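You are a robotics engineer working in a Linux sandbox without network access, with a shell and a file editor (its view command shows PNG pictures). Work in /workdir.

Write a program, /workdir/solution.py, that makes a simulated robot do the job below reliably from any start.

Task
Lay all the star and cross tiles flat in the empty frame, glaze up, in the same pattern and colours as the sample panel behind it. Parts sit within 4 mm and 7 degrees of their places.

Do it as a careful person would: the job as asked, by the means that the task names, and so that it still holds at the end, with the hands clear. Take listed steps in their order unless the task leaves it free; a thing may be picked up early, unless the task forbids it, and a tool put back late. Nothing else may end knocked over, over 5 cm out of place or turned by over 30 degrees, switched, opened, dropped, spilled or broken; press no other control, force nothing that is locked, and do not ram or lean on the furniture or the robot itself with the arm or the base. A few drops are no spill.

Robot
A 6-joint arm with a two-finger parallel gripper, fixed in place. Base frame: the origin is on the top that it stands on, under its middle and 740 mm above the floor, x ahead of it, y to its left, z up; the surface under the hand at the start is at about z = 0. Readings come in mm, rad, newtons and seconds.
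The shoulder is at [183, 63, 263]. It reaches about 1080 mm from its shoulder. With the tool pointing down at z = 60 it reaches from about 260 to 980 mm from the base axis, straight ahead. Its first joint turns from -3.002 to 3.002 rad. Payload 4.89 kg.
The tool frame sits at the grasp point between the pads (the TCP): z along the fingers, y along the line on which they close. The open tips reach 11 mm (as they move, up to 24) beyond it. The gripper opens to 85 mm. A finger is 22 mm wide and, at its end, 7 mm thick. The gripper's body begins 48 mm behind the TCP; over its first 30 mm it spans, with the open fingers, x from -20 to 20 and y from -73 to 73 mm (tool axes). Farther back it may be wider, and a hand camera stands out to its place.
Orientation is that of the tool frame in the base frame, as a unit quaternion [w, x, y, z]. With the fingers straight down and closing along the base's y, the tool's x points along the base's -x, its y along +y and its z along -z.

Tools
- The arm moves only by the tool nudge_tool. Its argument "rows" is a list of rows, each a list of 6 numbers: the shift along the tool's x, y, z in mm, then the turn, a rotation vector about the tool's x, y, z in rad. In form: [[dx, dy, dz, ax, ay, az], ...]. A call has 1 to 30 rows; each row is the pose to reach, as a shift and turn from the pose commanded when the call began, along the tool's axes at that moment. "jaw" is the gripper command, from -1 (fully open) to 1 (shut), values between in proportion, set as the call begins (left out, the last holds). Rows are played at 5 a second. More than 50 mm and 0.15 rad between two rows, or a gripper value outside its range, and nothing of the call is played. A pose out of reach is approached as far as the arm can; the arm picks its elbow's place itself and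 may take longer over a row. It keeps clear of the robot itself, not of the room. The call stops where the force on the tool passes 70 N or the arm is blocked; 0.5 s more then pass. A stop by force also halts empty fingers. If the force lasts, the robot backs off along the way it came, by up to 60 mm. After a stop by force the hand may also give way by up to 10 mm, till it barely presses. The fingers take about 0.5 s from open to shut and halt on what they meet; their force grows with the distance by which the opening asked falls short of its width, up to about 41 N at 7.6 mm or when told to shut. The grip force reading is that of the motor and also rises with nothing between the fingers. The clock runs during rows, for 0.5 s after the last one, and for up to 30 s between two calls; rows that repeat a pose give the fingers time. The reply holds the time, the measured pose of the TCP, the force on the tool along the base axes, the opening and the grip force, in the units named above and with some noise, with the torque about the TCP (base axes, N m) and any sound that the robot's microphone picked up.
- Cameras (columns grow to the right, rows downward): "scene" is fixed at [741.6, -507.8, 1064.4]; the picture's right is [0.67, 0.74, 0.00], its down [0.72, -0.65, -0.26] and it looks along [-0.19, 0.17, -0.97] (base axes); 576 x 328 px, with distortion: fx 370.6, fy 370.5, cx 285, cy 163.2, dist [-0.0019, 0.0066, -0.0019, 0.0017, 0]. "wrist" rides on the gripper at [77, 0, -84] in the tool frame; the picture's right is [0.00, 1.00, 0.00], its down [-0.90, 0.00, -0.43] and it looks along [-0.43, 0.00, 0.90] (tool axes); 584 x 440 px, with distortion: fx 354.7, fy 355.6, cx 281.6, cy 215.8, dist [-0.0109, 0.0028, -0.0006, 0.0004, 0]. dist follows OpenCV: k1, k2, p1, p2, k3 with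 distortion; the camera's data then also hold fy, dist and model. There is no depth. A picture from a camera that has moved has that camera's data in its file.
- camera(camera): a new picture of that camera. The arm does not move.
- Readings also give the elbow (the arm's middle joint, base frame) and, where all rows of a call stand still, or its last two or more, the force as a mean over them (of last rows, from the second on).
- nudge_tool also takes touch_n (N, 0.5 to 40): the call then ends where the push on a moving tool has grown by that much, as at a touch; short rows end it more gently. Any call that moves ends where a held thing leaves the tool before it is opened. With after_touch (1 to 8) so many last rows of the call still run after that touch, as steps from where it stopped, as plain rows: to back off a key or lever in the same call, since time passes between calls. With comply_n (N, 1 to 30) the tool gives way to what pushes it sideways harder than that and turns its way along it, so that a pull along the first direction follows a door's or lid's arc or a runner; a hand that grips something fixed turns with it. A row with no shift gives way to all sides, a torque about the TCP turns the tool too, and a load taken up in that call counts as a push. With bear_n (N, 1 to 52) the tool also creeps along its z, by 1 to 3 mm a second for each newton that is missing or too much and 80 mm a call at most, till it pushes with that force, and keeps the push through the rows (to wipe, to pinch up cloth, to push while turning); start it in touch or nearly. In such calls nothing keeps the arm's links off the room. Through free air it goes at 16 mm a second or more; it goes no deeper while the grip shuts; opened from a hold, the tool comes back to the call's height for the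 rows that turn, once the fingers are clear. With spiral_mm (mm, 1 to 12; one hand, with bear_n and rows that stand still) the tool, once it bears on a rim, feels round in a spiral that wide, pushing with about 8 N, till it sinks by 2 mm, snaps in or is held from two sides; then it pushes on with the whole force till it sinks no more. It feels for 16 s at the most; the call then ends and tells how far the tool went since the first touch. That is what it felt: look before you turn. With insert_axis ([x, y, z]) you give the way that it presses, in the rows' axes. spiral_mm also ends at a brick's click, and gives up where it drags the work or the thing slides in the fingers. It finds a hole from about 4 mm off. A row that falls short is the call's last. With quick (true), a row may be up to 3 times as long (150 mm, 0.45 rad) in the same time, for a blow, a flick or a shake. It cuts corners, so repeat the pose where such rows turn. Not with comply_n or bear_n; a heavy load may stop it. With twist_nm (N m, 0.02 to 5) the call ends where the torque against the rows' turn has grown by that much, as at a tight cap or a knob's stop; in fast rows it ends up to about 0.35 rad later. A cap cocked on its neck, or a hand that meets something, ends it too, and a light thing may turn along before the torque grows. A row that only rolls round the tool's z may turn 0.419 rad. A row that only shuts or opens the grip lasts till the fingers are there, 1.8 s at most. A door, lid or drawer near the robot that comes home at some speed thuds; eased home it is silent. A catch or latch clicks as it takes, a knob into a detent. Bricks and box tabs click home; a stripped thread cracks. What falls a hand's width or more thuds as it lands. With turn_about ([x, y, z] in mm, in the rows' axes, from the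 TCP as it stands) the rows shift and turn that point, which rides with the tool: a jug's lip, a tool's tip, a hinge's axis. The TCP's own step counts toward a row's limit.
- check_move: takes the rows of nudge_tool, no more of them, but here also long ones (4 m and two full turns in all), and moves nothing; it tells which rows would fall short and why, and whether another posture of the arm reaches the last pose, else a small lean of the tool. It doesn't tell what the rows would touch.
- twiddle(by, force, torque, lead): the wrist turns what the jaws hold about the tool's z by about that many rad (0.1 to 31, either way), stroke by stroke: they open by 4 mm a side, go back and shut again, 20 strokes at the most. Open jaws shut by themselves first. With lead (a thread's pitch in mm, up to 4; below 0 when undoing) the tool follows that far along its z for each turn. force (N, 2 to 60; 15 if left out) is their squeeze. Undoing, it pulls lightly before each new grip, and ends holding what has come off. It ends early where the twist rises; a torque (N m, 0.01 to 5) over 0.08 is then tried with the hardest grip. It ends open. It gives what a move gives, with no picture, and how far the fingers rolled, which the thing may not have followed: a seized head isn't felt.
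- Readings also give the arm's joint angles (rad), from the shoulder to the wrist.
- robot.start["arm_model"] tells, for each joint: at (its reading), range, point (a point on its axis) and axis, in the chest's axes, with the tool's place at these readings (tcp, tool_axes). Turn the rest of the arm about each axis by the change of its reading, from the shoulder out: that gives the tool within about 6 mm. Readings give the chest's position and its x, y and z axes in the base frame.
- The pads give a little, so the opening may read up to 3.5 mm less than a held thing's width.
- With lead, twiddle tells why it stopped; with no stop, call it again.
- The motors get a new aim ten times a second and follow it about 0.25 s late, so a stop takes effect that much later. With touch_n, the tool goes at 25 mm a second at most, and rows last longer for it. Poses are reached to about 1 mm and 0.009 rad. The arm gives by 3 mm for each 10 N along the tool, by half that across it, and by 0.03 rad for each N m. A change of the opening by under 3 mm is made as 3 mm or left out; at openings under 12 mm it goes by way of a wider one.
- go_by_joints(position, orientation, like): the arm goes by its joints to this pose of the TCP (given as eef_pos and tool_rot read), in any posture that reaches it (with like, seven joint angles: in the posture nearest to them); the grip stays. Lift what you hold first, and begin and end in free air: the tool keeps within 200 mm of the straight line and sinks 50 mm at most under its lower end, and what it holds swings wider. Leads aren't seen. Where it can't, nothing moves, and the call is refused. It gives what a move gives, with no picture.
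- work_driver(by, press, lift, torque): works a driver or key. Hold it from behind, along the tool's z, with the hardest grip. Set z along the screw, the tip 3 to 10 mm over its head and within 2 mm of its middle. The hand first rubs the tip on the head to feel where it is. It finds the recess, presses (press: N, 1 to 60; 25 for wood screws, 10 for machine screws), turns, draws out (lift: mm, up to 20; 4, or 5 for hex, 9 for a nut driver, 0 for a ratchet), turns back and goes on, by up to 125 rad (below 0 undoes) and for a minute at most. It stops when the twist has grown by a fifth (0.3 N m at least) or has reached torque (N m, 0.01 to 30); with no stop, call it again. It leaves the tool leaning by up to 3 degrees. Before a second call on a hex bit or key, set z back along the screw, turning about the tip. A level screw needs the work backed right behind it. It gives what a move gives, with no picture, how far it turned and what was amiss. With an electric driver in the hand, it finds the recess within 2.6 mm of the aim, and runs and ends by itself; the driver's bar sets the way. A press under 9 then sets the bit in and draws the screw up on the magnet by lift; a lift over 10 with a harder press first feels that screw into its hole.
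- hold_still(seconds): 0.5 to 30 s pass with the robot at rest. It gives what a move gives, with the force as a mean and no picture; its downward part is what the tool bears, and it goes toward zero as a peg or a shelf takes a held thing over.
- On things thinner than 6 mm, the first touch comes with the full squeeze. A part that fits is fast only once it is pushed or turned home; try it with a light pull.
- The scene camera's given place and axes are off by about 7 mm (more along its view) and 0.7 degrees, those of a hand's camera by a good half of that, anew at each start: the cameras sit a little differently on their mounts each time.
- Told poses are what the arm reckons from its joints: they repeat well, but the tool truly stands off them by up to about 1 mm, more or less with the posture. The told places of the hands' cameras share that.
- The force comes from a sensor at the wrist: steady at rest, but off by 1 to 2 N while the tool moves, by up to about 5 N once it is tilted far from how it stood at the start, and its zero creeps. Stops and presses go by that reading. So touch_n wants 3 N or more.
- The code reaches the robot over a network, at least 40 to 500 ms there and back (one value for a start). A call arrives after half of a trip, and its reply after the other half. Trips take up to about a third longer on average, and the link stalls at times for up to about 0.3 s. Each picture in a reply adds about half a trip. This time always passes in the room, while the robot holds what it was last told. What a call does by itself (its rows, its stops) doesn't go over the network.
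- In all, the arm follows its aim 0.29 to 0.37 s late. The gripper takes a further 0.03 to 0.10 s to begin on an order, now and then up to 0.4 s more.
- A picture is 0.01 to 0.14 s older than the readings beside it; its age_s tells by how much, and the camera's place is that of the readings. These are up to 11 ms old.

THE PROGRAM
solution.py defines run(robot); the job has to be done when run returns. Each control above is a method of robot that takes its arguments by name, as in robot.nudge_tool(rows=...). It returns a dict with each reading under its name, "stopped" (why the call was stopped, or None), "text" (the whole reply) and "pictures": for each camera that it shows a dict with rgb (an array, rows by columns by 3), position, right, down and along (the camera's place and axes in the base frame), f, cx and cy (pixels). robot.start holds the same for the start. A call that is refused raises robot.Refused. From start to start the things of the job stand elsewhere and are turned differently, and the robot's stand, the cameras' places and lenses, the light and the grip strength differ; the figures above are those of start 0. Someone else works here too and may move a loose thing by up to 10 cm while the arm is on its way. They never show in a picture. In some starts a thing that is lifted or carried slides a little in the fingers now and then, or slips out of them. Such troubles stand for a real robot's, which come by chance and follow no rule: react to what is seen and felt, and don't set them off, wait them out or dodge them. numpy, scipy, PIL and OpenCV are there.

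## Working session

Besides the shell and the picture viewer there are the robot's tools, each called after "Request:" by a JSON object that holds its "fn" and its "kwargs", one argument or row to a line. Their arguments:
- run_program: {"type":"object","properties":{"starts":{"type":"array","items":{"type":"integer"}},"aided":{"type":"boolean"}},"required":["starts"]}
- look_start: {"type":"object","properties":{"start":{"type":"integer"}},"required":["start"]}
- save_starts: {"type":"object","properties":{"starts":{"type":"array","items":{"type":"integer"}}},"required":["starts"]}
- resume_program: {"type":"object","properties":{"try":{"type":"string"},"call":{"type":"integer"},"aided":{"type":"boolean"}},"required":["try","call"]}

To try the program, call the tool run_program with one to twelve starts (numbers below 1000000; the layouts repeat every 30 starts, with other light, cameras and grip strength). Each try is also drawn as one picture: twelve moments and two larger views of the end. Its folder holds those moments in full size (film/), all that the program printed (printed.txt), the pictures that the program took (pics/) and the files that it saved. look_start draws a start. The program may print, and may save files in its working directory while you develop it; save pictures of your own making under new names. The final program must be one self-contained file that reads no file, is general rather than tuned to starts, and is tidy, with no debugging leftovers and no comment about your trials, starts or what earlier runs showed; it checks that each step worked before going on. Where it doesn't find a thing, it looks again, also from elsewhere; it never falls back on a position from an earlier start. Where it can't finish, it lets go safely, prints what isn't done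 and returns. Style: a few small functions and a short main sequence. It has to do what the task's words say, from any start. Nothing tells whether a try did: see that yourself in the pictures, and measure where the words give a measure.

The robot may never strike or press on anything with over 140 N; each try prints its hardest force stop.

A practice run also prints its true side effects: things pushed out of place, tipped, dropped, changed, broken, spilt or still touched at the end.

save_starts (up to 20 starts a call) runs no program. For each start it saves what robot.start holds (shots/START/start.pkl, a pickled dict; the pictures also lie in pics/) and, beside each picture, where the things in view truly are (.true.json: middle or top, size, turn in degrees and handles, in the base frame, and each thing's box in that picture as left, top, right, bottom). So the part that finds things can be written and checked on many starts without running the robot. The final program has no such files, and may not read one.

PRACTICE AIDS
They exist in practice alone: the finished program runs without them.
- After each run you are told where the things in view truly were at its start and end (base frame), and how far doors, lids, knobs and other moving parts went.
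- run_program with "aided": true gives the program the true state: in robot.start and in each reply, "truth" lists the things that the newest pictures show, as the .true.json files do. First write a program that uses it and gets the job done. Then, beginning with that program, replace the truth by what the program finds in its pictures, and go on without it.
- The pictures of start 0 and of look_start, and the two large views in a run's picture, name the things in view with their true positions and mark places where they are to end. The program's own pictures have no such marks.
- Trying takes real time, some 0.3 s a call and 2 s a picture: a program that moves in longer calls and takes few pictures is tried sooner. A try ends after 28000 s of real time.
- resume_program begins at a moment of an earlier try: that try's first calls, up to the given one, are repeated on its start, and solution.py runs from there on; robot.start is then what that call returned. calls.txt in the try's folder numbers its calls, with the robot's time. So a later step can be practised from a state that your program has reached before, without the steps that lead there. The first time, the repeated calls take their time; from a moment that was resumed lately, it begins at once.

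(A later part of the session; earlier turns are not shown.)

```bash
cd /workdir; ls -R runs/003_start0 | head -70; cut -c1-230 runs/003_start0/printed.txt | sed -n 2,50p; grep TOUCH runs/003_start0/printed.txt
```

```text
runs/003_start0:
calls.txt
film
film.png
log.pkl
pics
printed.txt
solution.py

runs/003_start0/film:
00_0s.png
01_12s.png
02_25s.png
03_36s.png
04_48s.png
05_59s.png
06_66s.png
07_77s.png
08_88s.png
09_101s.png
10_116s.png
11_130s.png

runs/003_start0/pics:
000_scene.json
000_scene.png
000_wrist.json
000_wrist.png
002_wrist.json
002_wrist.png
005_wrist.json
005_wrist.png
007_wrist.json
007_wrist.png
010_wrist.json
010_wrist.png
012_wrist.json
012_wrist.png
016_wrist.json
016_wrist.png
020_wrist.json
020_wrist.png
022_wrist.json
022_wrist.png
go [ 542 -233  300] -> [541.6, -232.9, 300.4] [-0.001, 0.708, -0.707, 0.001] None [-0.3, -0.6, 1.0] 85.2 3.4 [] 1.72
time_s: 3.4
eef_pos: [541.6, -232.9, 300.4]
tool_rot: [-0.001, 0.708, -0.707, 0.001]
ft_force: [-0.3, -0.6, 1.0]
torque: [0.1, -0.05, -0.02]
opening: 85.2
grip_force: 0.1
joint angles: [-0.705, 0.122, 0.0, 1.82, 1.946, 1.569, -2.278]
elbow: [104.0, -28.1, 685.0]
joints allow a turn about the tool's z of: [5.236, -0.698]
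chest position: [-0.1, -0.0, 263.1]
chest axes: [[1.0, 0.0001, 0.0], [-0.0001, 1.0, 0.0], [0.0, 0.0, 1.0]]
pic high 0.96 dict_keys(['stopped', 'text', 'taken', 'truth', 'pictures'])
go [ 542 -233  200] -> [542.2, -233.2, 200.0] [0.122, -0.695, 0.698, 0.121] None [-0.1, -0.5, 1.0] 85.2 5.9 [] 1.01
pic frame 0.95 dict_keys(['stopped', 'text', 'taken', 'truth', 'pictures'])
go [ 542 -233   80] -> [541.4, -232.7, 79.3] [0.0, -0.707, 0.707, 0.005] None [-0.5, -0.4, 1.3] 85.2 8.8 [] 1.1
pic frame2 0.74 dict_keys(['stopped', 'text', 'taken', 'truth', 'pictures'])
go [ 542 -130  220] -> [541.4, -129.2, 220.5] [-0.123, -0.696, 0.696, -0.127] None [-1.0, -0.1, -0.4] 85.2 11.8 [] 1.25
pic sample 0.83 dict_keys(['stopped', 'text', 'taken', 'truth', 'pictures'])
go [542 -50 250] -> [541.7, -50.2, 249.4] [0.063, 0.705, -0.704, 0.062] None [-0.7, -0.2, 0.5] 85.2 14.4 [] 0.94
pic sample2 0.74 dict_keys(['stopped', 'text', 'taken', 'truth', 'pictures'])
go [ 328 -373  150] -> [327.5, -372.5, 149.1] [0.002, 0.002, 1.0, 0.002] None [-0.4, -0.1, 0.9] 85.2 18.8 [] 1.95
go [ 328 -373   50] -> [327.4, -372.8, 49.6] [-0.003, -0.003, 1.0, 0.0] None [-1.0, -0.9, 0.9] 85.2 20.6 [] 1.07
pic star 0.74 dict_keys(['stopped', 'text', 'taken', 'truth', 'pictures'])
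go [ 743 -134  100] -> [744.1, -134.5, 100.8] [-0.002, 0.0, 1.0, -0.001] None [-0.8, -0.4, 0.1] 85.2 25.1 [] 1.95
go [ 743 -134   45] -> [743.1, -133.9, 44.9] [0.002, 0.0, 1.0, 0.003] None [-0.5, -0.7, 0.5] 85.2 26.7 [] 0.93
pic edge 0.72 dict_keys(['stopped', 'text', 'taken', 'truth', 'pictures'])
go [571 -81  60] -> [570.6, -80.8, 60.0] [0.003, 0.0, 1.0, -0.001] None [-0.5, -0.7, 0.7] 85.2 29.6 [] 1.17
pic corner 0.76 dict_keys(['stopped', 'text', 'taken', 'truth', 'pictures'])
go [ 542 -233  100] -> [542.1, -233.7, 100.6] [0.0, -0.001, 1.0, 0.0] None [-0.7, -0.4, 0.3] 0.0 32.4 [] 1.16
go [ 542 -233   50] -> [542.2, -232.2, 49.6] [-0.002, 0.004, 1.0, -0.001] None [-1.1, -0.4, 0.6] 0.0 33.9 [] 1.01
go [ 542 -233   10] -> [542.6, -232.7, 39.9] [-0.002, -0.001, 1.0, 0.0] stopped in row 5: the force on the tool changed by as much as was asked; the commanded pose now lies on the row's line, as far along as the tool got [-0.8, -0
time_s: 36.1
eef_pos: [542.6, -232.7, 39.9]
tool_rot: [-0.002, -0.001, 1.0, 0.0]
ft_force: [-0.8, -0.8, 2.5]
torque: [0.11, -0.09, 0.0]
opening: 0.0
grip_force: 33.0
joint angles: [-0.702, 0.56, 0.0, 2.065, 2.623, 1.574, -0.702]
elbow: [237.0, -140.0, 623.1]
joints allow a turn about the tool's z of: [3.665, -2.269]
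chest position: [-0.1, -0.0, 263.1]
chest axes: [[1.0, 0.0, 0.0], [0.0, 1.0, 0.0], [0.0, 0.0, 1.0]]
stopped in row 5: the force on the tool changed by as much as was asked; the commanded pose now lies on the row's line, as far along as the tool got
go [ 542 -233   80] -> [541.5, -233.2, 79.6] [-0.002, -0.001, 1.0, -0.001] None [-0.6, -0.6, -0.4] 0.0 37.7 [] 1.45
go [ 542 -420   80] -> [540.7, -419.7, 79.5] [0.004, 0.002, 1.0, 0.002] None [-0.8, -0.5, 0.8] 0.0 39.8 [] 1.36
go [ 542 -420   34] -> [541.9, -420.8, 34.4] [-0.003, 0.003, 1.0, -0.001] None [-1.1, -0.5, 0.6] 0.0 41.5 [] 1.07
TOUCH 1 0.0 [542.2, -419.9, 23.8] [-0.3, -0.5, 1.2]
TOUCH 0.8 7.9 [542.0, -420.0, 24.0] [-0.3, -0.4, 1.1]
TOUCH 0.5 20.9 [542.1, -420.4, 24.2] [-0.4, -0.5, 0.9]
TOUCH 0.2 34.1 [541.8, -420.2, 23.1] [-0.3, -0.5, 1.2]
TOUCH 0 42.7 [542.0, -420.3, 22.1] [-0.7, -0.5, 1.0]
TOUCH -0.3 54.7 [542.4, -420.4, 19.7] [-0.6, -0.5, 1.1]
TOUCH -0.6 67.9 [542.1, -420.3, 16.7] [-0.1, -0.8, 1.4]
TOUCH -0.8 76.8 [541.8, -420.1, 13.9] [-0.3, -0.6, 1.2]
TOUCH -1 85.2 [542.3, -419.9, 10.8] [-0.4, -0.4, 1.3]
```

```bash
cd /workdir/runs/003_start0/pics; python3 -c "
import cv2, numpy as np
a=[cv2.imread(f'{i:03d}_wrist.png') for i in [2,5,7,10,12,16,20,22]]
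cv2.imwrite('/workdir/my/m1.png',np.vstack([np.hstack(a[0:2]),np.hstack(a[2:4])]))
cv2.imwrite('/workdir/my/m2.png',np.vstack([np.hstack(a[4:6]),np.hstack(a[6:8])]))
"; cat 016_wrist.json
```

```text
{"position": [251.3, -372.8, 135.2], "right": [-0.0067, 1.0, -0.0007], "down": [0.9056, 0.0064, 0.4241], "along": [0.4241, 0.0022, -0.9056], "f": 354.7, "cx": 281.6, "cy": 215.8, "fy": 355.6, "dist": [-0.0109, 0.0028, -0.0006, 0.0004, 0], "model": "radial", "age_s": 0.036}
```

View /workdir/my/m1.png

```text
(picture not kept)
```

View /workdir/my/m2.png

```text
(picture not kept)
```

```bash
cd /workdir; cat > my/u.py <<'E'
import cv2, numpy as np, json
def load(path):
    j=json.load(open(path.replace('.png','.json')))
    p={k:(np.array(v,float) if isinstance(v,list) else v) for k,v in j.items()}
    p['rgb']=cv2.imread(path)[:,:,::-1].copy()
    return p
def proj(p,X):
    X=np.asarray(X,float)-p['position']
    z=X@p['along']; x=X@p['right']/z; y=X@p['down']/z
    k1,k2,p1,p2,k3=p['dist']; r=x*x+y*y; s=1+r*(k1+r*(k2+r*k3))
    return np.stack([p['cx']+p['f']*(x*s+2*p1*x*y+p2*(r+2*x*x)),p['cy']+p['fy']*(y*s+p1*(r+2*y*y)+2*p2*x*y)],-1)
def rect(p,c,z,half,res,yaw=0):
    hx,hy=half if hasattr(half,'__len__') else (half,half)
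    a=np.arange(-hx,hx+1e-6,res); b=np.arange(hy,-hy-1e-6,-res)
    A,B=np.meshgrid(a,b); co,si=np.cos(np.radians(yaw)),np.sin(np.radians(yaw))
    X=np.stack([c[0]+co*A-si*B,c[1]+si*A+co*B,np.full_like(A,z)],-1)
    uv=proj(p,X).astype(np.float32)
    return cv2.remap(p['rgb'],uv[...,0],uv[...,1],cv2.INTER_CUBIC)
E
cd my; python3 -c "
from u import *
D='/workdir/runs/003_start0/pics/'
s=40*2**.5/2; w=40-s
star=np.array([[np.cos(a*np.pi/8),np.sin(a*np.pi/8)] for a in range(16)])*np.array([38.586,27.284/np.cos(np.pi/8)]*8)[:,None]
ims=[rect(load(D+'016_wrist.png'),(328,-373),14,50,.2,-11),rect(load(D+'020_wrist.png'),(743,-134),14,50,.2,-5),rect(load(D+'022_wrist.png'),(571,-81),14,50,.2,14),rect(load(D+'022_wrist.png'),(498,-92),14,50,.2,12)]
for im in ims:
    for k in range(0,501,50):
        im[k,::4]=255; im[::4,k]=255
cv2.imwrite('m3.png',np.vstack([np.hstack(ims[:2]),np.hstack(ims[2:])])[:,:,::-1])
"
```

```text
(no output)
```

View /workdir/my/m3.png

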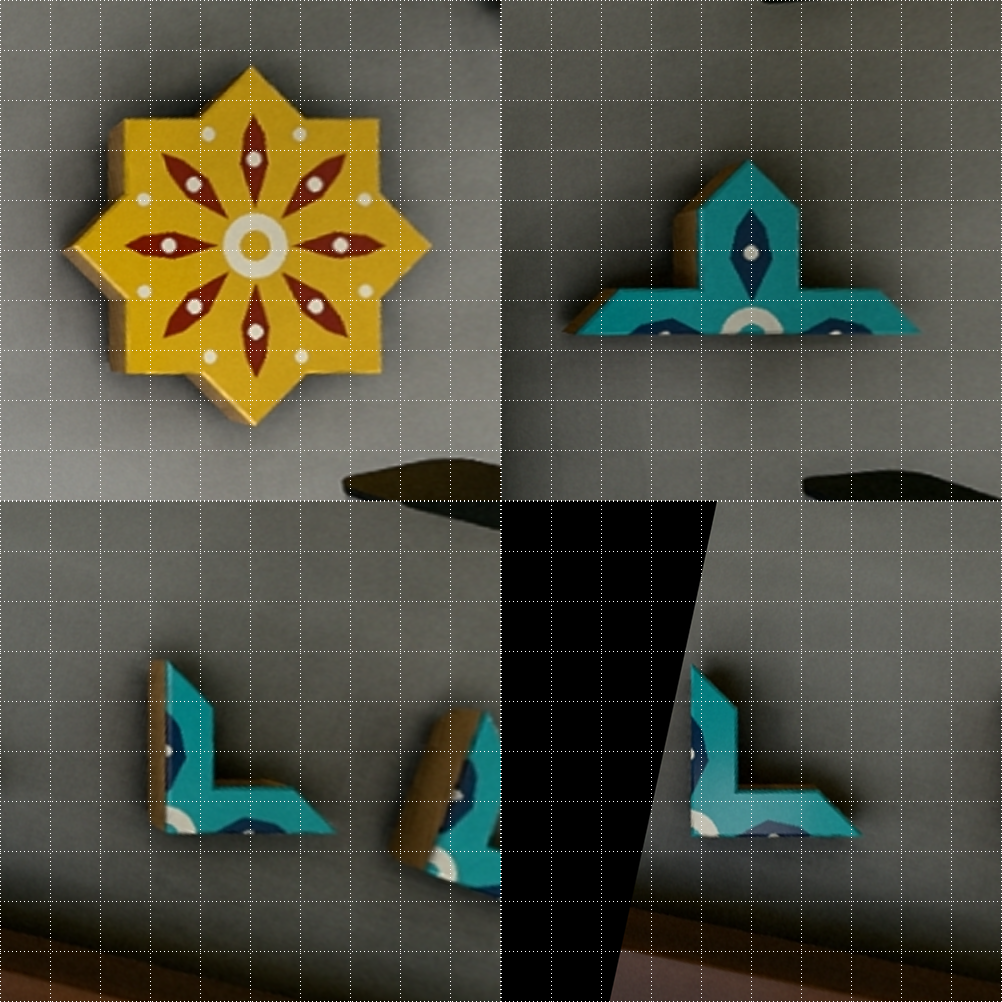

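```bash
cd /workdir; python3 - <<'E'
import json,pickle,numpy as np
import matplotlib
E
python3 - <<'E'
import json,pickle,numpy as np
for i in range(20):
    t=json.load(open(f'/workdir/shots/{i}/pics/000_scene.true.json'))['things']
    d=pickle.load(open(f'/workdir/shots/{i}/start.pkl','rb'))
    f=[x for x in t if 'frame' in x['name']][0]
    ts=[x for x in t if x is not f]
    r=[np.hypot(x['centre'][0]-60,x['centre'][1]) for x in ts]
    o=np.argsort(r)
    print(i,f['centre'][:2],f['yaw'],'near',[(ts[k]['centre'][:2],round(r[k])) for k in o[:3]],'far',[(ts[k]['centre'][:2],round(r[k])) for k in o[-1:]],d['arm_model']['point'][0],d['chest position'],d['joint angles'][3:6])
E
cd my; python3 -c "
from u import *
ims=[]
for i in [1,2,9,11,14,15]:
    p=load(f'/workdir/shots/{i}/pics/000_scene.png')
    im=rect(p,(50,0),100,250,1.25)
    im=np.clip(im.astype(float)*1.8,0,255).astype(np.uint8)
    for k in range(0,401,40):
        im[k,::4]=255; im[::4,k]=255
    ims.append(im)
cv2.imwrite('m3.png',np.vstack([np.hstack(ims[:3]),np.hstack(ims[3:])])[:,:,::-1])
"
```

```text
0 [542.0, -233.0] 0.0 near [([201.0, -49.0], 149), ([187.0, -188.0], 227), ([314.0, -84.0], 268)] far [([900.0, -132.0], 850)] [60.0, 0.0, 0.0] [-0.1, -0.0, 263.1] [1.578, 1.831, 1.571]
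1 [567.0, -183.0] -44.0 near [([247.0, -77.0], 202), ([369.0, 67.0], 316), ([361.0, -231.0], 379)] far [([902.0, -349.0], 911)] [60.0, 0.0, 0.0] [0.1, 0.0, 263.0] [1.707, 1.899, 1.571]
2 [278.0, -537.0] -94.0 near [([190.0, -161.0], 207), ([302.0, -191.0], 308), ([200.0, -318.0], 347)] far [([511.0, -864.0], 975)] [60.0, 0.0, 0.0] [-0.0, -0.0, 263.1] [1.923, 1.963, 1.571]
3 [527.0, 227.0] 4.0 near [([317.0, 135.0], 290), ([315.0, 260.0], 364), ([180.0, 421.0], 438)] far [([831.0, 502.0], 920)] [60.0, 0.0, 0.0] [0.0, 0.1, 263.2] [1.937, 2.021, 1.571]
4 [533.0, -269.0] 2.0 near [([205.0, -82.0], 167), ([205.0, -186.0], 236), ([322.0, -55.0], 268)] far [([892.0, -116.0], 840)] [60.0, 0.0, 0.0] [-0.2, -0.1, 263.1] [1.986, 1.946, 1.571]
5 [184.0, 566.0] 45.0 near [([-19.0, 244.0], 256), ([64.0, 362.0], 362), ([-77.0, 367.0], 392)] far [([326.0, 938.0], 975)] [60.0, 0.0, 0.0] [0.1, 0.1, 263.0] [1.953, 1.897, 1.571]
6 [215.0, 541.0] 51.0 near [([127.0, 259.0], 268), ([82.0, 367.0], 368), ([-84.0, 352.0], 380)] far [([191.0, 955.0], 964)] [60.0, 0.0, 0.0] [0.0, 0.1, 262.9] [1.976, 1.815, 1.573]
7 [525.0, -248.0] 3.0 near [([216.0, -43.0], 162), ([176.0, -192.0], 224), ([332.0, -73.0], 282)] far [([868.0, -291.0], 859)] [60.0, 0.0, 0.0] [0.1, -0.0, 262.9] [2.066, 2.04, 1.571]
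8 [478.0, 210.0] -1.0 near [([234.0, 118.0], 210), ([110.0, 259.0], 264), ([344.0, 32.0], 286)] far [([824.0, 445.0], 884)] [60.0, 0.0, 0.0] [-0.1, -0.1, 263.1] [2.046, 2.103, 1.571]
9 [184.0, 566.0] 45.0 near [([1.0, 270.0], 276), ([103.0, 356.0], 359), ([-73.0, 354.0], 378)] far [([208.0, 974.0], 985)] [60.0, 0.0, 0.0] [-0.0, 0.1, 263.1] [1.747, 1.998, 1.571]
10 [524.0, 210.0] 0.0 near [([205.0, 73.0], 162), ([185.0, 256.0], 285), ([314.0, 152.0], 296)] far [([868.0, 338.0], 876)] [60.0, 0.0, 0.0] [-0.0, 0.1, 262.9] [1.78, 2.065, 1.571]
11 [566.0, -184.0] -45.0 near [([341.0, -55.0], 286), ([342.0, 90.0], 296), ([365.0, -268.0], 406)] far [([943.0, -252.0], 918)] [60.0, 0.0, 0.0] [0.0, 0.0, 263.0] [1.909, 2.068, 1.569]
12 [356.0, 524.0] 95.0 near [([145.0, 169.0], 189), ([294.0, 188.0], 300), ([164.0, 320.0], 336)] far [([362.0, 858.0], 910)] [60.0, 0.0, 0.0] [0.0, 0.0, 262.9] [1.658, 1.876, 1.571]
13 [193.0, 563.0] 47.0 near [([85.0, 205.0], 207), ([95.0, 349.0], 351), ([-75.0, 356.0], 381)] far [([314.0, 943.0], 977)] [60.0, 0.0, 0.0] [0.0, -0.0, 262.8] [1.682, 1.871, 1.571]
14 [536.0, 219.0] 1.0 near [([197.0, 149.0], 202), ([317.0, 129.0], 288), ([206.0, 259.0], 297)] far [([868.0, 414.0], 908)] [60.0, 0.0, 0.0] [0.1, -0.0, 262.9] [1.827, 2.007, 1.571]
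15 [305.0, 528.0] 93.0 near [([191.0, 164.0], 210), ([294.0, 187.0], 300), ([179.0, 316.0], 338)] far [([297.0, 905.0], 936)] [60.0, 0.0, 0.0] [-0.1, -0.1, 262.9] [1.634, 1.848, 1.571]
16 [562.0, -176.0] -44.0 near [([252.0, -44.0], 197), ([287.0, -170.0], 284), ([364.0, 68.0], 312)] far [([974.0, -156.0], 927)] [60.0, 0.0, 0.0] [-0.0, -0.1, 263.0] [1.721, 1.923, 1.571]
17 [536.0, -261.0] 0.0 near [([192.0, -64.0], 147), ([207.0, -187.0], 238), ([314.0, -49.0], 259)] far [([905.0, -49.0], 846)] [60.0, 0.0, 0.0] [0.0, -0.0, 263.1] [1.848, 1.824, 1.571]
18 [192.0, 553.0] 44.0 near [([11.0, 277.0], 281), ([87.0, 353.0], 354), ([-74.0, 364.0], 388)] far [([283.0, 945.0], 971)] [60.0, 0.0, 0.0] [-0.0, 0.1, 263.0] [1.695, 1.824, 1.571]
19 [249.0, -488.0] -91.0 near [([183.0, -160.0], 202), ([301.0, -142.0], 280), ([144.0, -267.0], 280)] far [([462.0, -846.0], 937)] [60.0, 0.0, 0.0] [-0.0, -0.1, 263.0] [1.855, 1.874, 1.571]Traceback (most recent call last):
  File "<stdin>", line 2, in <module>
ModuleNotFoundError: No module named 'matplotlib'
```

View /workdir/my/m3.png

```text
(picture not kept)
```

View /workdir/runs/003_start0/film/04_48s.png

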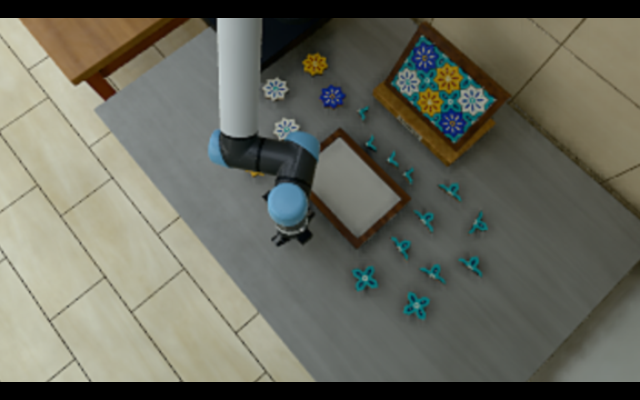

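```bash
cd /workdir; cat > my/explib.py <<'E'
import numpy as np, pickle, time
from scipy.spatial.transform import Rotation as Rot
def Rq(q): return Rot.from_quat([q[1],q[2],q[3],q[0]]).as_matrix()
def down(yaw,tilt=0):
    return Rot.from_euler('z',yaw,degrees=True).as_matrix()@np.diag([-1.,1,-1])@Rot.from_euler('y',tilt,degrees=True).as_matrix()
class A:
    def __init__(s,r): s.r=r; s.last=r.start; s.log=[]
    def pose(s): return np.array(s.last['eef_pos']),Rq(s.last['tool_rot'])
    def rows(s,p,R,step=40):
        p0,R0=s.pose()
        d=R0.T@(np.array(p)-p0); w=Rot.from_matrix(R0.T@R).as_rotvec()
        n=int(max(1,np.ceil(np.linalg.norm(d)/step),np.ceil(np.linalg.norm(w)/0.14)))
        return [list(np.r_[d,w]*(i+1)/n) for i in range(n)]
    def go(s,p,R,step=40,**k):
        s.last=s.r.nudge_tool(rows=s.rows(p,R,step),**k)
        s.show('go '+str(np.round(p,1)))
        return s.last
    def show(s,t):
        print(t,'->',s.last['eef_pos'],s.last['tool_rot'],(s.last['stopped'] or '')[:40],s.last['ft_force'],s.last['opening'],s.last['grip_force'],s.last['time_s'])
    def n(s,rows,**k):
        s.last=s.r.nudge_tool(rows=rows,**k); s.show('n '+str(rows[-1])+str(len(rows))+str(k))
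    def pic(s,name):
        r=s.r.camera(camera='wrist'); print('pic',name,r['pictures']['wrist']['position'])
        s.log.append((name,r['pictures']['wrist'],s.last,r.get('truth')))
E
cat my/explib.py > solution.py; cat >> solution.py <<'E'
def run(robot):
    a=A(robot)
    a.go([542,-420,100],down(0))
    for i in range(3): a.last=robot.hold_still(seconds=0.5); a.show('hold')
    for i in range(4): a.n([[0,0,0,0,0,0]])
    for i in range(6): a.n([[0.3,0,0,0,0,0]])
    for i in range(6): a.n([[-0.3,0,0,0,0,0]])
    for i in range(4): a.n([[0,1,0,0,0,0]])
    for i in range(4): a.n([[0,-1,0,0,0,0]]*3)
    for i in range(3):
        a.n([[0,0,5,0,0,0],[0,0,10,0,0,0]]); a.last=robot.hold_still(seconds=0.5); a.show('hold'); a.n([[0,0,-10,0,0,0]])
    for i in range(3):
        a.n([[0,0,5,0,0,0],[0,0,10,0,0,0]],touch_n=4); a.n([[0,0,-10,0,0,0]],touch_n=4)
    for i in range(4): a.n([[0,0,0,0,0,0.005]])
    for yaw in [0,90,0,-90,-180,-90]:
        a.go([328,-373,90],down(yaw)); a.go([328,-373,32],down(yaw)); a.pic('star')
        a.go([328,-373,90],down(yaw))
    for yaw,t in [(-90,0),(-180,0),(-90,15),(0,0),(90,0),(90,20)]:
        a.go([542,-233,200],down(yaw,t)); a.pic('frame')
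    for yaw in [90,0,-90]:
        a.go([743,-134,100],down(yaw)); a.go([743,-134,32],down(yaw)); a.pic('edge'); a.go([743,-134,100],down(yaw))
    for yaw in [-90,0,90]:
        a.go([720,-345,100],down(yaw)); a.go([720,-345,40],down(yaw)); a.pic('cross'); a.go([720,-345,100],down(yaw))
    a.go([700,-100,260],down(90))
    a.go([800,0,260],down(120,-20)); a.pic('side')
    a.go([542,-150,220],down(90,-30)); a.pic('front')
    a.go([400,-50,260],down(30,-20)); a.pic('side')
    a.go([500,-200,260],down(0))
    for p in [(201,-49,20),(192,-64,20),(205,73,20),(190,-161,20),(85,205,20)]:
        az=np.degrees(np.arctan2(p[1],p[0]-60))
        for yaw,t in [(0,0),(0,20),(0,30),(0,40),(-40,30),(-180,-20),(-180,-30),(-180,-40)]:
            rows=a.rows(p,down(az+yaw,t),1e9)[-1:]
            try:
                r=robot.check_move(rows=rows); print('CHK',p,yaw,t,r['text'])
            except robot.Refused as e: print('REF',e)
    print({k:v for k,v in r.items() if k!='truth'})
    pickle.dump(a.log,open('log.pkl','wb'))
E
```

```text
(no output)
```

Request:
{"fn": "run_program", "kwargs": {
  "starts": [0],
  "aided": true
}}

```text
start 0: the program ran to its end; ended at 220 s after 155 calls; force stops 0; side effects: none; picture: runs/004_start0/film.png
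truly, at the start (base frame, mm): tile frame middle [542.0, -233.0, 13.0], turned 0.0 degrees; corner tile middle [417.0, -47.0, 7.0], turned -16.0 degrees; corner tile middle [498.0, -92.0, 7.0], turned 12.0 degrees; corner tile middle [571.0, -81.0, 7.0], turned 14.0 degrees; corner tile middle [634.0, -82.0, 7.0], turned -7.0 degrees; edge tile middle [754.0, -231.0, 7.0], turned -10.0 degrees; edge tile middle [743.0, -134.0, 7.0], turned -5.0 degrees; edge tile middle [732.0, -27.0, 7.0], turned 9.0 degrees; edge tile middle [851.0, -218.0, 7.0], turned 17.0 degrees; edge tile middle [900.0, -132.0, 7.0], turned 11.0 degrees; edge tile middle [849.0, -48.0, 7.0], turned -74.0 degrees; white star tile middle [187.0, -188.0, 7.0], turned -3.0 degrees; yellow star tile middle [328.0, -373.0, 7.0], turned -11.0 degrees; blue star tile middle [314.0, -84.0, 7.0], turned 9.0 degrees; blue star tile middle [187.0, -334.0, 7.0], turned -7.0 degrees; yellow star tile middle [201.0, -49.0, 7.0], turned -9.0 degrees
truly, at the end (base frame, mm): tile frame middle [542.0, -233.0, 13.0], turned 0.0 degrees; corner tile middle [417.0, -47.0, 7.0], turned -16.0 degrees; corner tile middle [498.0, -92.0, 7.0], turned 12.0 degrees; corner tile middle [571.0, -81.0, 7.0], turned 14.0 degrees; corner tile middle [634.0, -82.0, 7.0], turned -7.0 degrees; edge tile middle [754.0, -231.0, 7.0], turned -10.0 degrees; edge tile middle [743.0, -134.0, 7.0], turned -5.0 degrees; edge tile middle [732.0, -27.0, 7.0], turned 9.0 degrees; edge tile middle [851.0, -218.0, 7.0], turned 17.0 degrees; edge tile middle [900.0, -132.0, 7.0], turned 11.0 degrees; edge tile middle [849.0, -48.0, 7.0], turned -74.0 degrees; white star tile middle [187.0, -188.0, 7.0], turned -3.0 degrees; yellow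 star tile middle [328.0, -373.0, 7.0], turned -11.0 degrees; blue star tile middle [314.0, -84.0, 7.0], turned 9.0 degrees; blue star tile middle [187.0, -334.0, 7.0], turned -7.0 degrees; yellow star tile middle [201.0, -49.0, 7.0], turned -9.0 degrees
st pose from here)
CHK (190, -161, 20) -180 -20 would fall short: row 1 (row 1: joint 6 at its end (1 is at the shoulder); short by 74.0 mm and 0.419 rad; no clear posture reaches the last pose from here; it does with the tool turned by [0.209, 0.157, 0.0] rad about the base axes)
CHK (190, -161, 20) -180 -30 would fall short: row 1 (row 1: joint 6 at its end (1 is at the shoulder); short by 69.0 mm and 0.401 rad; no clear posture reaches the last pose from here; it does with the tool turned by [0.14, -0.175, -0.14] rad about the base axes)
CHK (190, -161, 20) -180 -40 would fall short: row 1 (row 1: joint 6 at its end (1 is at the shoulder); short by 64.0 mm and 0.384 rad; another posture of the arm reaches the last pose)
CHK (85, 205, 20) 0 0 would fall short: row 1 (row 1: the arm would meet the robot's body; short by 319.0 mm and 0.733 rad; another posture of the arm reaches the last pose)
CHK (85, 205, 20) 0 20 would fall short: row 1 (row 1: the arm would meet the robot's body; short by 293.0 mm and 0.681 rad; another posture of the arm reaches the last pose)
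CHK (85, 205, 20) 0 30 would fall short: row 1 (row 1: the arm would meet the robot's body; short by 267.0 mm and 0.663 rad; another posture of the arm reaches the last pose)
CHK (85, 205, 20) 0 40 would fall short: row 1 (row 1: the arm would meet the robot's body; short by 180.0 mm and 0.454 rad; another posture of the arm reaches the last pose)
CHK (85, 205, 20) -40 30 would fall short: row 1 (row 1: the arm would meet the robot's body; short by 192.0 mm and 0.279 rad; another posture of the arm reaches the last pose)
CHK (85, 205, 20) -180 -20 would fall short: row 1 (row 1: the arm would meet the robot's body; short by 346.0 mm and 0.942 rad; another posture of the arm reaches the last pose)
CHK (85, 205, 20) -180 -30 would fall short: row 1 (row 1: the arm would meet the robot's body; short by 359.0 mm and 0.995 rad; another posture of the arm reaches the last pose)
CHK (85, 205, 20) -180 -40 would fall short: row 1 (row 1: the arm would meet the robot's body; short by 373.0 mm and 1.065 rad; another posture of the arm reaches the last pose)
{'stopped': None, 'text': "would fall short: row 1 (row 1: the arm would meet the robot's body; short by 373.0 mm and 1.065 rad; another posture of the arm reaches the last pose)", 'would fall short': "row 1 (row 1: the arm would meet the robot's body; short by 373.0 mm and 1.065 rad; another posture of the arm reaches the last pose)", 'pictures': {}}
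```

```bash
cd /workdir; head -58 runs/004_start0/printed.txt | cut -c1-170; grep -v CHK runs/004_start0/printed.txt | sed -n '59,200p' | grep -v pic | grep -E "stopped|fell|short" ; grep CHK runs/004_start0/printed.txt | head -30 | cut -c1-200
```

```text
go [ 542 -420  100] -> [541.6, -419.9, 100.5] [-0.001, -0.001, 1.0, 0.0]  [-0.5, -0.1, 1.0] 85.2 0.0 2.4
hold -> [542.0, -420.1, 100.2] [0.0, -0.001, 1.0, 0.0]  [-0.6, -0.4, 1.2] 85.2 0.1 3.9
hold -> [542.0, -420.1, 100.2] [0.0, -0.001, 1.0, 0.0]  [-0.8, -0.4, 0.8] 85.2 0.0 5.5
hold -> [542.0, -420.1, 100.2] [0.0, -0.001, 1.0, 0.0]  [-0.8, -0.2, 1.1] 85.2 0.0 7.0
n [0, 0, 0, 0, 0, 0]1{} -> [542.0, -420.1, 100.2] [0.0, -0.001, 1.0, 0.0]  [-0.9, -0.4, 0.7] 85.2 0.0 8.4
n [0, 0, 0, 0, 0, 0]1{} -> [542.0, -420.1, 100.2] [0.0, -0.001, 1.0, 0.0]  [-1.0, -0.3, 0.9] 85.2 0.1 9.8
n [0, 0, 0, 0, 0, 0]1{} -> [542.0, -420.1, 100.2] [0.0, -0.001, 1.0, 0.0]  [-1.0, -0.4, 0.9] 85.2 0.0 11.2
n [0, 0, 0, 0, 0, 0]1{} -> [542.0, -420.1, 100.2] [0.0, -0.001, 1.0, 0.0]  [-1.1, -0.7, 1.0] 85.2 0.0 12.6
n [0.3, 0, 0, 0, 0, 0]1{} -> [542.0, -420.1, 100.2] [0.0, -0.001, 1.0, 0.0]  [-0.8, -0.6, 0.8] 85.2 0.1 14.0
n [0.3, 0, 0, 0, 0, 0]1{} -> [542.0, -420.1, 100.2] [0.0, -0.001, 1.0, 0.0]  [-1.0, -0.6, 1.0] 85.2 0.0 15.3
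n [0.3, 0, 0, 0, 0, 0]1{} -> [540.9, -420.5, 100.1] [0.0, -0.001, 1.0, 0.0]  [-0.7, -0.5, 1.1] 85.2 0.2 16.8
n [0.3, 0, 0, 0, 0, 0]1{} -> [541.0, -420.4, 100.0] [0.0, -0.001, 1.0, 0.0]  [-0.5, -0.2, 1.4] 85.2 0.0 18.2
n [0.3, 0, 0, 0, 0, 0]1{} -> [541.0, -420.4, 100.0] [0.0, -0.001, 1.0, 0.0]  [-0.6, -0.4, 1.2] 85.2 0.1 19.6
n [0.3, 0, 0, 0, 0, 0]1{} -> [540.2, -419.7, 100.3] [0.0, -0.001, 1.0, 0.0]  [-0.4, -0.6, 1.0] 85.2 0.0 21.0
n [-0.3, 0, 0, 0, 0, 0]1{} -> [540.2, -419.7, 100.3] [0.0, -0.001, 1.0, 0.0]  [-0.6, -0.5, 1.1] 85.2 0.0 22.4
n [-0.3, 0, 0, 0, 0, 0]1{} -> [541.0, -420.4, 100.1] [0.0, -0.001, 1.0, 0.0]  [-0.6, -1.0, 0.8] 85.2 0.1 23.8
n [-0.3, 0, 0, 0, 0, 0]1{} -> [540.9, -420.5, 100.1] [0.0, -0.001, 1.0, 0.0]  [-0.5, -0.9, 0.7] 85.2 0.1 25.2
n [-0.3, 0, 0, 0, 0, 0]1{} -> [540.9, -420.5, 100.1] [0.0, -0.001, 1.0, 0.0]  [-0.9, -0.9, 0.7] 85.2 0.0 26.5
n [-0.3, 0, 0, 0, 0, 0]1{} -> [540.9, -420.5, 100.1] [0.0, -0.001, 1.0, 0.0]  [-0.6, -0.8, 0.6] 85.2 0.1 27.9
n [-0.3, 0, 0, 0, 0, 0]1{} -> [541.9, -420.2, 99.9] [0.0, -0.001, 1.0, 0.0]  [-0.9, -0.6, 0.5] 85.2 0.1 29.3
n [0, 1, 0, 0, 0, 0]1{} -> [541.9, -419.3, 100.1] [0.0, -0.001, 1.0, 0.0]  [-0.6, -0.3, 0.8] 85.2 0.0 30.7
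n [0, 1, 0, 0, 0, 0]1{} -> [541.7, -417.9, 100.0] [0.0, -0.001, 1.0, 0.0]  [-0.1, -0.9, 0.9] 85.2 0.0 32.1
n [0, 1, 0, 0, 0, 0]1{} -> [541.7, -417.9, 100.0] [0.0, -0.001, 1.0, 0.0]  [-0.3, -1.0, 0.6] 85.2 0.0 33.5
n [0, 1, 0, 0, 0, 0]1{} -> [541.4, -416.3, 99.9] [0.0, -0.001, 1.0, 0.0]  [-0.6, -1.0, 0.7] 85.2 0.0 34.9
n [0, -1, 0, 0, 0, 0]3{} -> [542.5, -417.1, 99.9] [0.0, -0.001, 1.0, 0.0]  [-0.8, -0.5, 0.6] 85.2 0.0 36.7
n [0, -1, 0, 0, 0, 0]3{} -> [541.7, -417.9, 99.8] [0.0, -0.001, 1.0, 0.0]  [-0.4, -0.5, 0.1] 85.2 0.0 38.5
n [0, -1, 0, 0, 0, 0]3{} -> [541.8, -419.3, 99.7] [0.0, -0.001, 1.0, 0.0]  [-0.3, -0.2, 0.0] 85.2 0.1 40.2
n [0, -1, 0, 0, 0, 0]3{} -> [541.7, -420.4, 100.0] [0.0, -0.001, 1.0, 0.0]  [-1.0, -0.3, 0.1] 85.2 0.0 42.0
n [0, 0, 10, 0, 0, 0]2{} -> [541.7, -420.3, 90.2] [0.0, -0.001, 1.0, 0.0]  [-0.7, -0.4, 0.1] 85.2 0.0 43.6
hold -> [541.8, -420.4, 90.4] [0.0, -0.001, 1.0, 0.0]  [-1.0, -0.4, 0.1] 85.2 0.1 45.1
n [0, 0, -10, 0, 0, 0]1{} -> [541.9, -420.2, 99.5] [0.0, -0.001, 1.0, 0.0]  [-0.7, -0.9, 0.2] 85.2 0.0 46.5
n [0, 0, 10, 0, 0, 0]2{} -> [541.8, -420.3, 90.1] [0.0, -0.001, 1.0, 0.0]  [-0.5, -0.8, 1.0] 85.2 0.0 48.0
hold -> [541.8, -420.3, 90.2] [0.0, -0.001, 1.0, 0.0]  [-0.3, -0.9, 1.0] 85.2 0.1 49.6
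n [0, 0, -10, 0, 0, 0]1{} -> [541.7, -420.5, 100.1] [0.0, -0.001, 1.0, 0.0]  [-0.5, -0.3, 0.1] 85.2 0.0 51.0
n [0, 0, 10, 0, 0, 0]2{} -> [541.8, -420.4, 89.9] [0.0, -0.001, 1.0, 0.0]  [-0.5, -1.4, 0.4] 85.2 0.1 52.6
hold -> [541.9, -420.4, 90.0] [0.0, -0.001, 1.0, 0.0]  [-0.7, -1.4, 0.5] 85.2 0.1 54.2
n [0, 0, -10, 0, 0, 0]1{} -> [541.9, -420.6, 99.9] [0.0, -0.001, 1.0, 0.0]  [-0.6, -0.5, 0.5] 85.2 0.1 55.5
n [0, 0, 10, 0, 0, 0]2{'touch_n': 4} -> [541.2, -419.8, 90.2] [0.0, -0.001, 1.0, 0.0]  [-0.5, -0.4, 0.6] 85.2 0.2 57.2
n [0, 0, -10, 0, 0, 0]1{'touch_n': 4} -> [541.4, -419.9, 100.0] [0.0, -0.001, 1.0, 0.0]  [-0.8, -0.5, 0.7] 85.2 0.0 58.7
n [0, 0, 10, 0, 0, 0]2{'touch_n': 4} -> [541.4, -420.3, 90.4] [0.0, -0.001, 1.0, 0.0]  [-0.3, -0.7, 1.1] 85.2 0.2 60.3
n [0, 0, -10, 0, 0, 0]1{'touch_n': 4} -> [541.6, -420.4, 100.3] [0.0, -0.001, 1.0, 0.0]  [-0.4, -0.3, 0.3] 85.2 0.0 62.0
n [0, 0, 10, 0, 0, 0]2{'touch_n': 4} -> [541.9, -420.4, 89.8] [0.0, -0.001, 1.0, 0.0]  [-0.8, -0.4, 1.1] 85.2 0.1 63.5
n [0, 0, -10, 0, 0, 0]1{'touch_n': 4} -> [541.8, -420.5, 99.8] [0.0, -0.001, 1.0, 0.0]  [-1.0, -0.8, 0.1] 85.2 0.0 65.1
n [0, 0, 0, 0, 0, 0.005]1{} -> [541.8, -420.6, 99.8] [0.0, 0.004, 1.0, 0.0]  [-1.2, -0.7, -0.3] 85.2 0.0 66.6
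n [0, 0, 0, 0, 0, 0.005]1{} -> [541.8, -420.6, 99.8] [0.0, 0.004, 1.0, 0.0]  [-1.1, -0.7, -0.2] 85.2 0.1 68.0
n [0, 0, 0, 0, 0, 0.005]1{} -> [541.8, -420.6, 99.7] [0.0, 0.008, 1.0, 0.0]  [-1.2, -0.7, 0.3] 85.2 0.1 69.5
n [0, 0, 0, 0, 0, 0.005]1{} -> [541.8, -420.6, 99.7] [0.0, 0.008, 1.0, 0.0]  [-1.2, -1.0, 0.1] 85.2 0.0 70.8
go [ 328 -373   90] -> [328.3, -371.1, 90.4] [0.002, 0.003, 1.0, 0.002]  [-0.6, -0.7, 0.0] 85.2 0.1 73.2
go [ 328 -373   32] -> [327.7, -373.6, 32.0] [-0.003, -0.001, 1.0, -0.002]  [-0.9, -0.8, 0.9] 85.2 0.0 74.8
pic star [ 251.4 -372.9  117.3]
go [ 328 -373   90] -> [328.5, -372.6, 90.2] [0.001, -0.001, 1.0, 0.0]  [-0.8, -0.1, 0.1] 85.2 0.0 77.1
go [ 328 -373   90] -> [328.1, -373.3, 89.9] [0.0, -0.706, 0.708, 0.001]  [-0.9, -0.8, 0.3] 85.2 0.1 80.7
go [ 328 -373   32] -> [327.6, -372.9, 31.9] [0.0, -0.706, 0.708, 0.002]  [-0.4, -0.4, 0.9] 85.2 0.0 82.3
pic star [ 327.5 -449.7  116.8]
go [ 328 -373   90] -> [327.6, -372.6, 89.8] [0.0, 0.709, -0.705, 0.004]  [-0.9, -0.5, -0.1] 85.2 0.1 84.7
go [ 328 -373   90] -> [328.0, -373.6, 90.0] [-0.001, 0.003, 1.0, 0.0]  [-0.5, -0.8, 0.2] 85.2 0.1 88.2
go [ 328 -373   32] -> [328.2, -371.9, 32.5] [-0.001, -0.002, 1.0, 0.0]  [-1.0, -0.2, 1.1] 85.2 0.1 89.7
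pic star [ 251.4 -372.   117.7]
go [400 -50 260] -> [418.3, -65.2, 252.3] [0.171, -0.314, 0.931, 0.066] stopped in row 8: the arm was blocked (u [-0.2, -0.5, 0.6] 85.2 0.0 194.2
CHK (201, -49, 20) 0 0 would fall short: row 1 (row 1: the arm would meet the robot's body; short by 142.0 mm and 0.105 rad; no clear posture reaches the last pose from here)
CHK (201, -49, 20) 0 20 would fall short: row 1 (row 1: the arm would meet the robot's body; short by 69.0 mm and 0.087 rad; no clear posture reaches the last pose from here; it does with the tool tur
CHK (201, -49, 20) 0 30 would fall short: row 1 (row 1: the arm would meet the robot's body; short by 10.0 mm and 0.017 rad; no clear posture reaches the last pose from here; it does with the tool tur
CHK (201, -49, 20) 0 40 every row is in reach
CHK (201, -49, 20) -40 30 would fall short: row 1 (row 1: the arm would meet the robot's body; short by 30.0 mm and 0.087 rad; no clear posture reaches the last pose from here; it does with the tool t
CHK (201, -49, 20) -180 -20 would fall short: row 1 (row 1: joint 6 at its end (1 is at the shoulder); short by 94.0 mm and 0.646 rad; another posture of the arm reaches the last pose)
CHK (201, -49, 20) -180 -30 would fall short: row 1 (row 1: joint 6 at its end (1 is at the shoulder); short by 85.0 mm and 0.593 rad; no clear posture reaches the last pose from here; it does with th
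CHK (201, -49, 20) -180 -40 would fall short: row 1 (row 1: joint 6 at its end (1 is at the shoulder); short by 76.0 mm and 0.541 rad; another posture of the arm reaches the last pose)
CHK (192, -64, 20) 0 0 would fall short: row 1 (row 1: the arm would meet the robot's body; short by 144.0 mm and 0.157 rad; no clear posture reaches the last pose from here)
CHK (192, -64, 20) 0 20 would fall short: row 1 (row 1: the arm would meet the robot's body; short by 72.0 mm and 0.105 rad; no clear posture reaches the last pose from here; it does with the tool tur
CHK (192, -64, 20) 0 30 would fall short: row 1 (row 1: the arm would meet the robot's body; short by 14.0 mm and 0.017 rad; no clear posture reaches the last pose from here; it does with the tool tur
CHK (192, -64, 20) 0 40 every row is in reach
CHK (192, -64, 20) -40 30 would fall short: row 1 (row 1: the arm would meet the robot's body; short by 34.0 mm and 0.105 rad; no clear posture reaches the last pose from here; it does with the tool t
CHK (192, -64, 20) -180 -20 would fall short: row 1 (row 1: joint 6 at its end (1 is at the shoulder); short by 92.0 mm and 0.611 rad; another posture of the arm reaches the last pose)
CHK (192, -64, 20) -180 -30 would fall short: row 1 (row 1: joint 6 at its end (1 is at the shoulder); short by 85.0 mm and 0.541 rad; no clear posture reaches the last pose from here; it does with th
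CHK (192, -64, 20) -180 -40 would fall short: row 1 (row 1: joint 6 at its end (1 is at the shoulder); short by 77.0 mm and 0.506 rad; another posture of the arm reaches the last pose)
CHK (205, 73, 20) 0 0 would fall short: row 1 (row 1: the arm would meet the robot's body; short by 179.0 mm and 0.175 rad; no clear posture reaches the last pose from here; it does with the tool turn
CHK (205, 73, 20) 0 20 would fall short: row 1 (row 1: the arm would meet the robot's body; short by 103.0 mm and 0.14 rad; another posture of the arm reaches the last pose)
CHK (205, 73, 20) 0 30 every row is in reach
CHK (205, 73, 20) 0 40 every row is in reach
CHK (205, 73, 20) -40 30 would fall short: row 1 (row 1: the arm would meet the robot's body; short by 21.0 mm and 0.017 rad; no clear posture reaches the last pose from here; it does with the tool tu
CHK (205, 73, 20) -180 -20 would fall short: row 1 (row 1: the arm would meet the robot's body; short by 111.0 mm and 0.628 rad; another posture of the arm reaches the last pose)
CHK (205, 73, 20) -180 -30 every row is in reach
CHK (205, 73, 20) -180 -40 every row is in reach
CHK (190, -161, 20) 0 0 would fall short: row 1 (row 1: the arm would meet the robot's body; short by 102.0 mm and 0.227 rad; no clear posture reaches the last pose from here; it does with the tool tu
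CHK (190, -161, 20) 0 20 would fall short: row 1 (row 1: the arm would meet the robot's body; short by 22.0 mm and 0.052 rad; no clear posture reaches the last pose from here; it does with the tool tu
CHK (190, -161, 20) 0 30 would fall short: row 1 (row 1: the arm would meet the robot's body; short by 15.0 mm and 0.035 rad; no clear posture reaches the last pose from here; it does with the tool tu
CHK (190, -161, 20) 0 40 every row is in reach
CHK (190, -161, 20) -40 30 would fall short: row 1 (row 1: the arm would meet the robot's body; short by 45.0 mm and 0.192 rad; no clear posture reaches the last pose from here)
CHK (190, -161, 20) -180 -20 would fall short: row 1 (row 1: joint 6 at its end (1 is at the shoulder); short by 74.0 mm and 0.419 rad; no clear posture reaches the last pose from here; it does with t
```

```bash
cd /workdir; grep -n -i -B2 -A1 "block" runs/004_start0/calls.txt | cut -c1-600; ls runs/004_start0/film; python3 - <<'E'
import pickle,cv2,numpy as np
L=pickle.load(open('runs/004_start0/log.pkl','rb'))
for n,p,l,t in L[-3:]: print(l['text'])
ims=[p['rgb'] for n,p,l,t in L[-3:]]+[L[-5][1]['rgb']]
cv2.imwrite('my/m1.png',np.vstack([np.hstack(ims[:2]),np.hstack(ims[2:])])[:,:,::-1])
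print([n for n,*_ in L])
E
```

```text
00_0s.png
01_17s.png
02_28s.png
03_47s.png
04_65s.png
05_82s.png
06_96s.png
07_118s.png
08_143s.png
09_170s.png
10_190s.png
11_220s.png
time_s: 186.5
eef_pos: [799.3, 0.4, 259.1]
tool_rot: [-0.086, 0.853, -0.492, -0.151]
ft_force: [-0.2, -1.0, 1.0]
torque: [0.11, -0.06, 0.0]
opening: 85.2
grip_force: 0.1
joint angles: [-0.262, 0.749, 0.0, 0.983, 1.477, 1.328, -2.389]
elbow: [341.0, -68.0, 573.9]
joints allow a turn about the tool's z of: [5.411, -0.524]
chest position: [-0.1, -0.0, 263.1]
chest axes: [[1.0, 0.0001, 0.0], [-0.0001, 1.0, 0.0], [0.0, 0.0, 1.0]]
time_s: 190.1
eef_pos: [542.0, -150.0, 220.9]
tool_rot: [-0.186, 0.683, -0.682, -0.183]
ft_force: [0.2, -0.3, 1.1]
torque: [-0.04, 0.06, 0.09]
opening: 85.2
grip_force: 0.0
joint angles: [-0.759, 0.262, 0.0, 1.864, 1.745, 1.194, -2.405]
elbow: [144.9, -70.9, 673.1]
joints allow a turn about the tool's z of: [5.411, -0.524]
chest position: [-0.1, -0.0, 263.1]
chest axes: [[1.0, -0.0001, 0.0], [0.0001, 1.0, 0.0], [0.0, 0.0, 1.0]]
time_s: 194.2
eef_pos: [418.3, -65.2, 252.3]
tool_rot: [0.171, -0.314, 0.931, 0.066]
ft_force: [-0.2, -0.5, 0.6]
torque: [0.04, 0.01, 0.07]
opening: 85.2
grip_force: 0.0
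joint angles: [-0.833, -0.393, 0.0, 2.438, 2.061, 1.203, -1.482]
elbow: [-44.0, 125.0, 656.0]
joints allow a turn about the tool's z of: [4.538, -1.571]
the upper arm leant on something, up to 81 N
chest position: [-0.2, -0.1, 263.1]
chest axes: [[1.0, 0.0, 0.0003], [0.0, 1.0, 0.0008], [-0.0003, -0.0008, 1.0]]
hardest press of base, trunk or arm so far: 71 N
stops so far: 1
stopped in row 8: the arm was blocked (upper arm on something outside); the commanded pose is now the measured one
['star', 'star', 'star', 'star', 'star', 'star', 'frame', 'frame', 'frame', 'frame', 'frame', 'frame', 'edge', 'edge', 'edge', 'cross', 'cross', 'cross', 'side', 'front', 'side']
```

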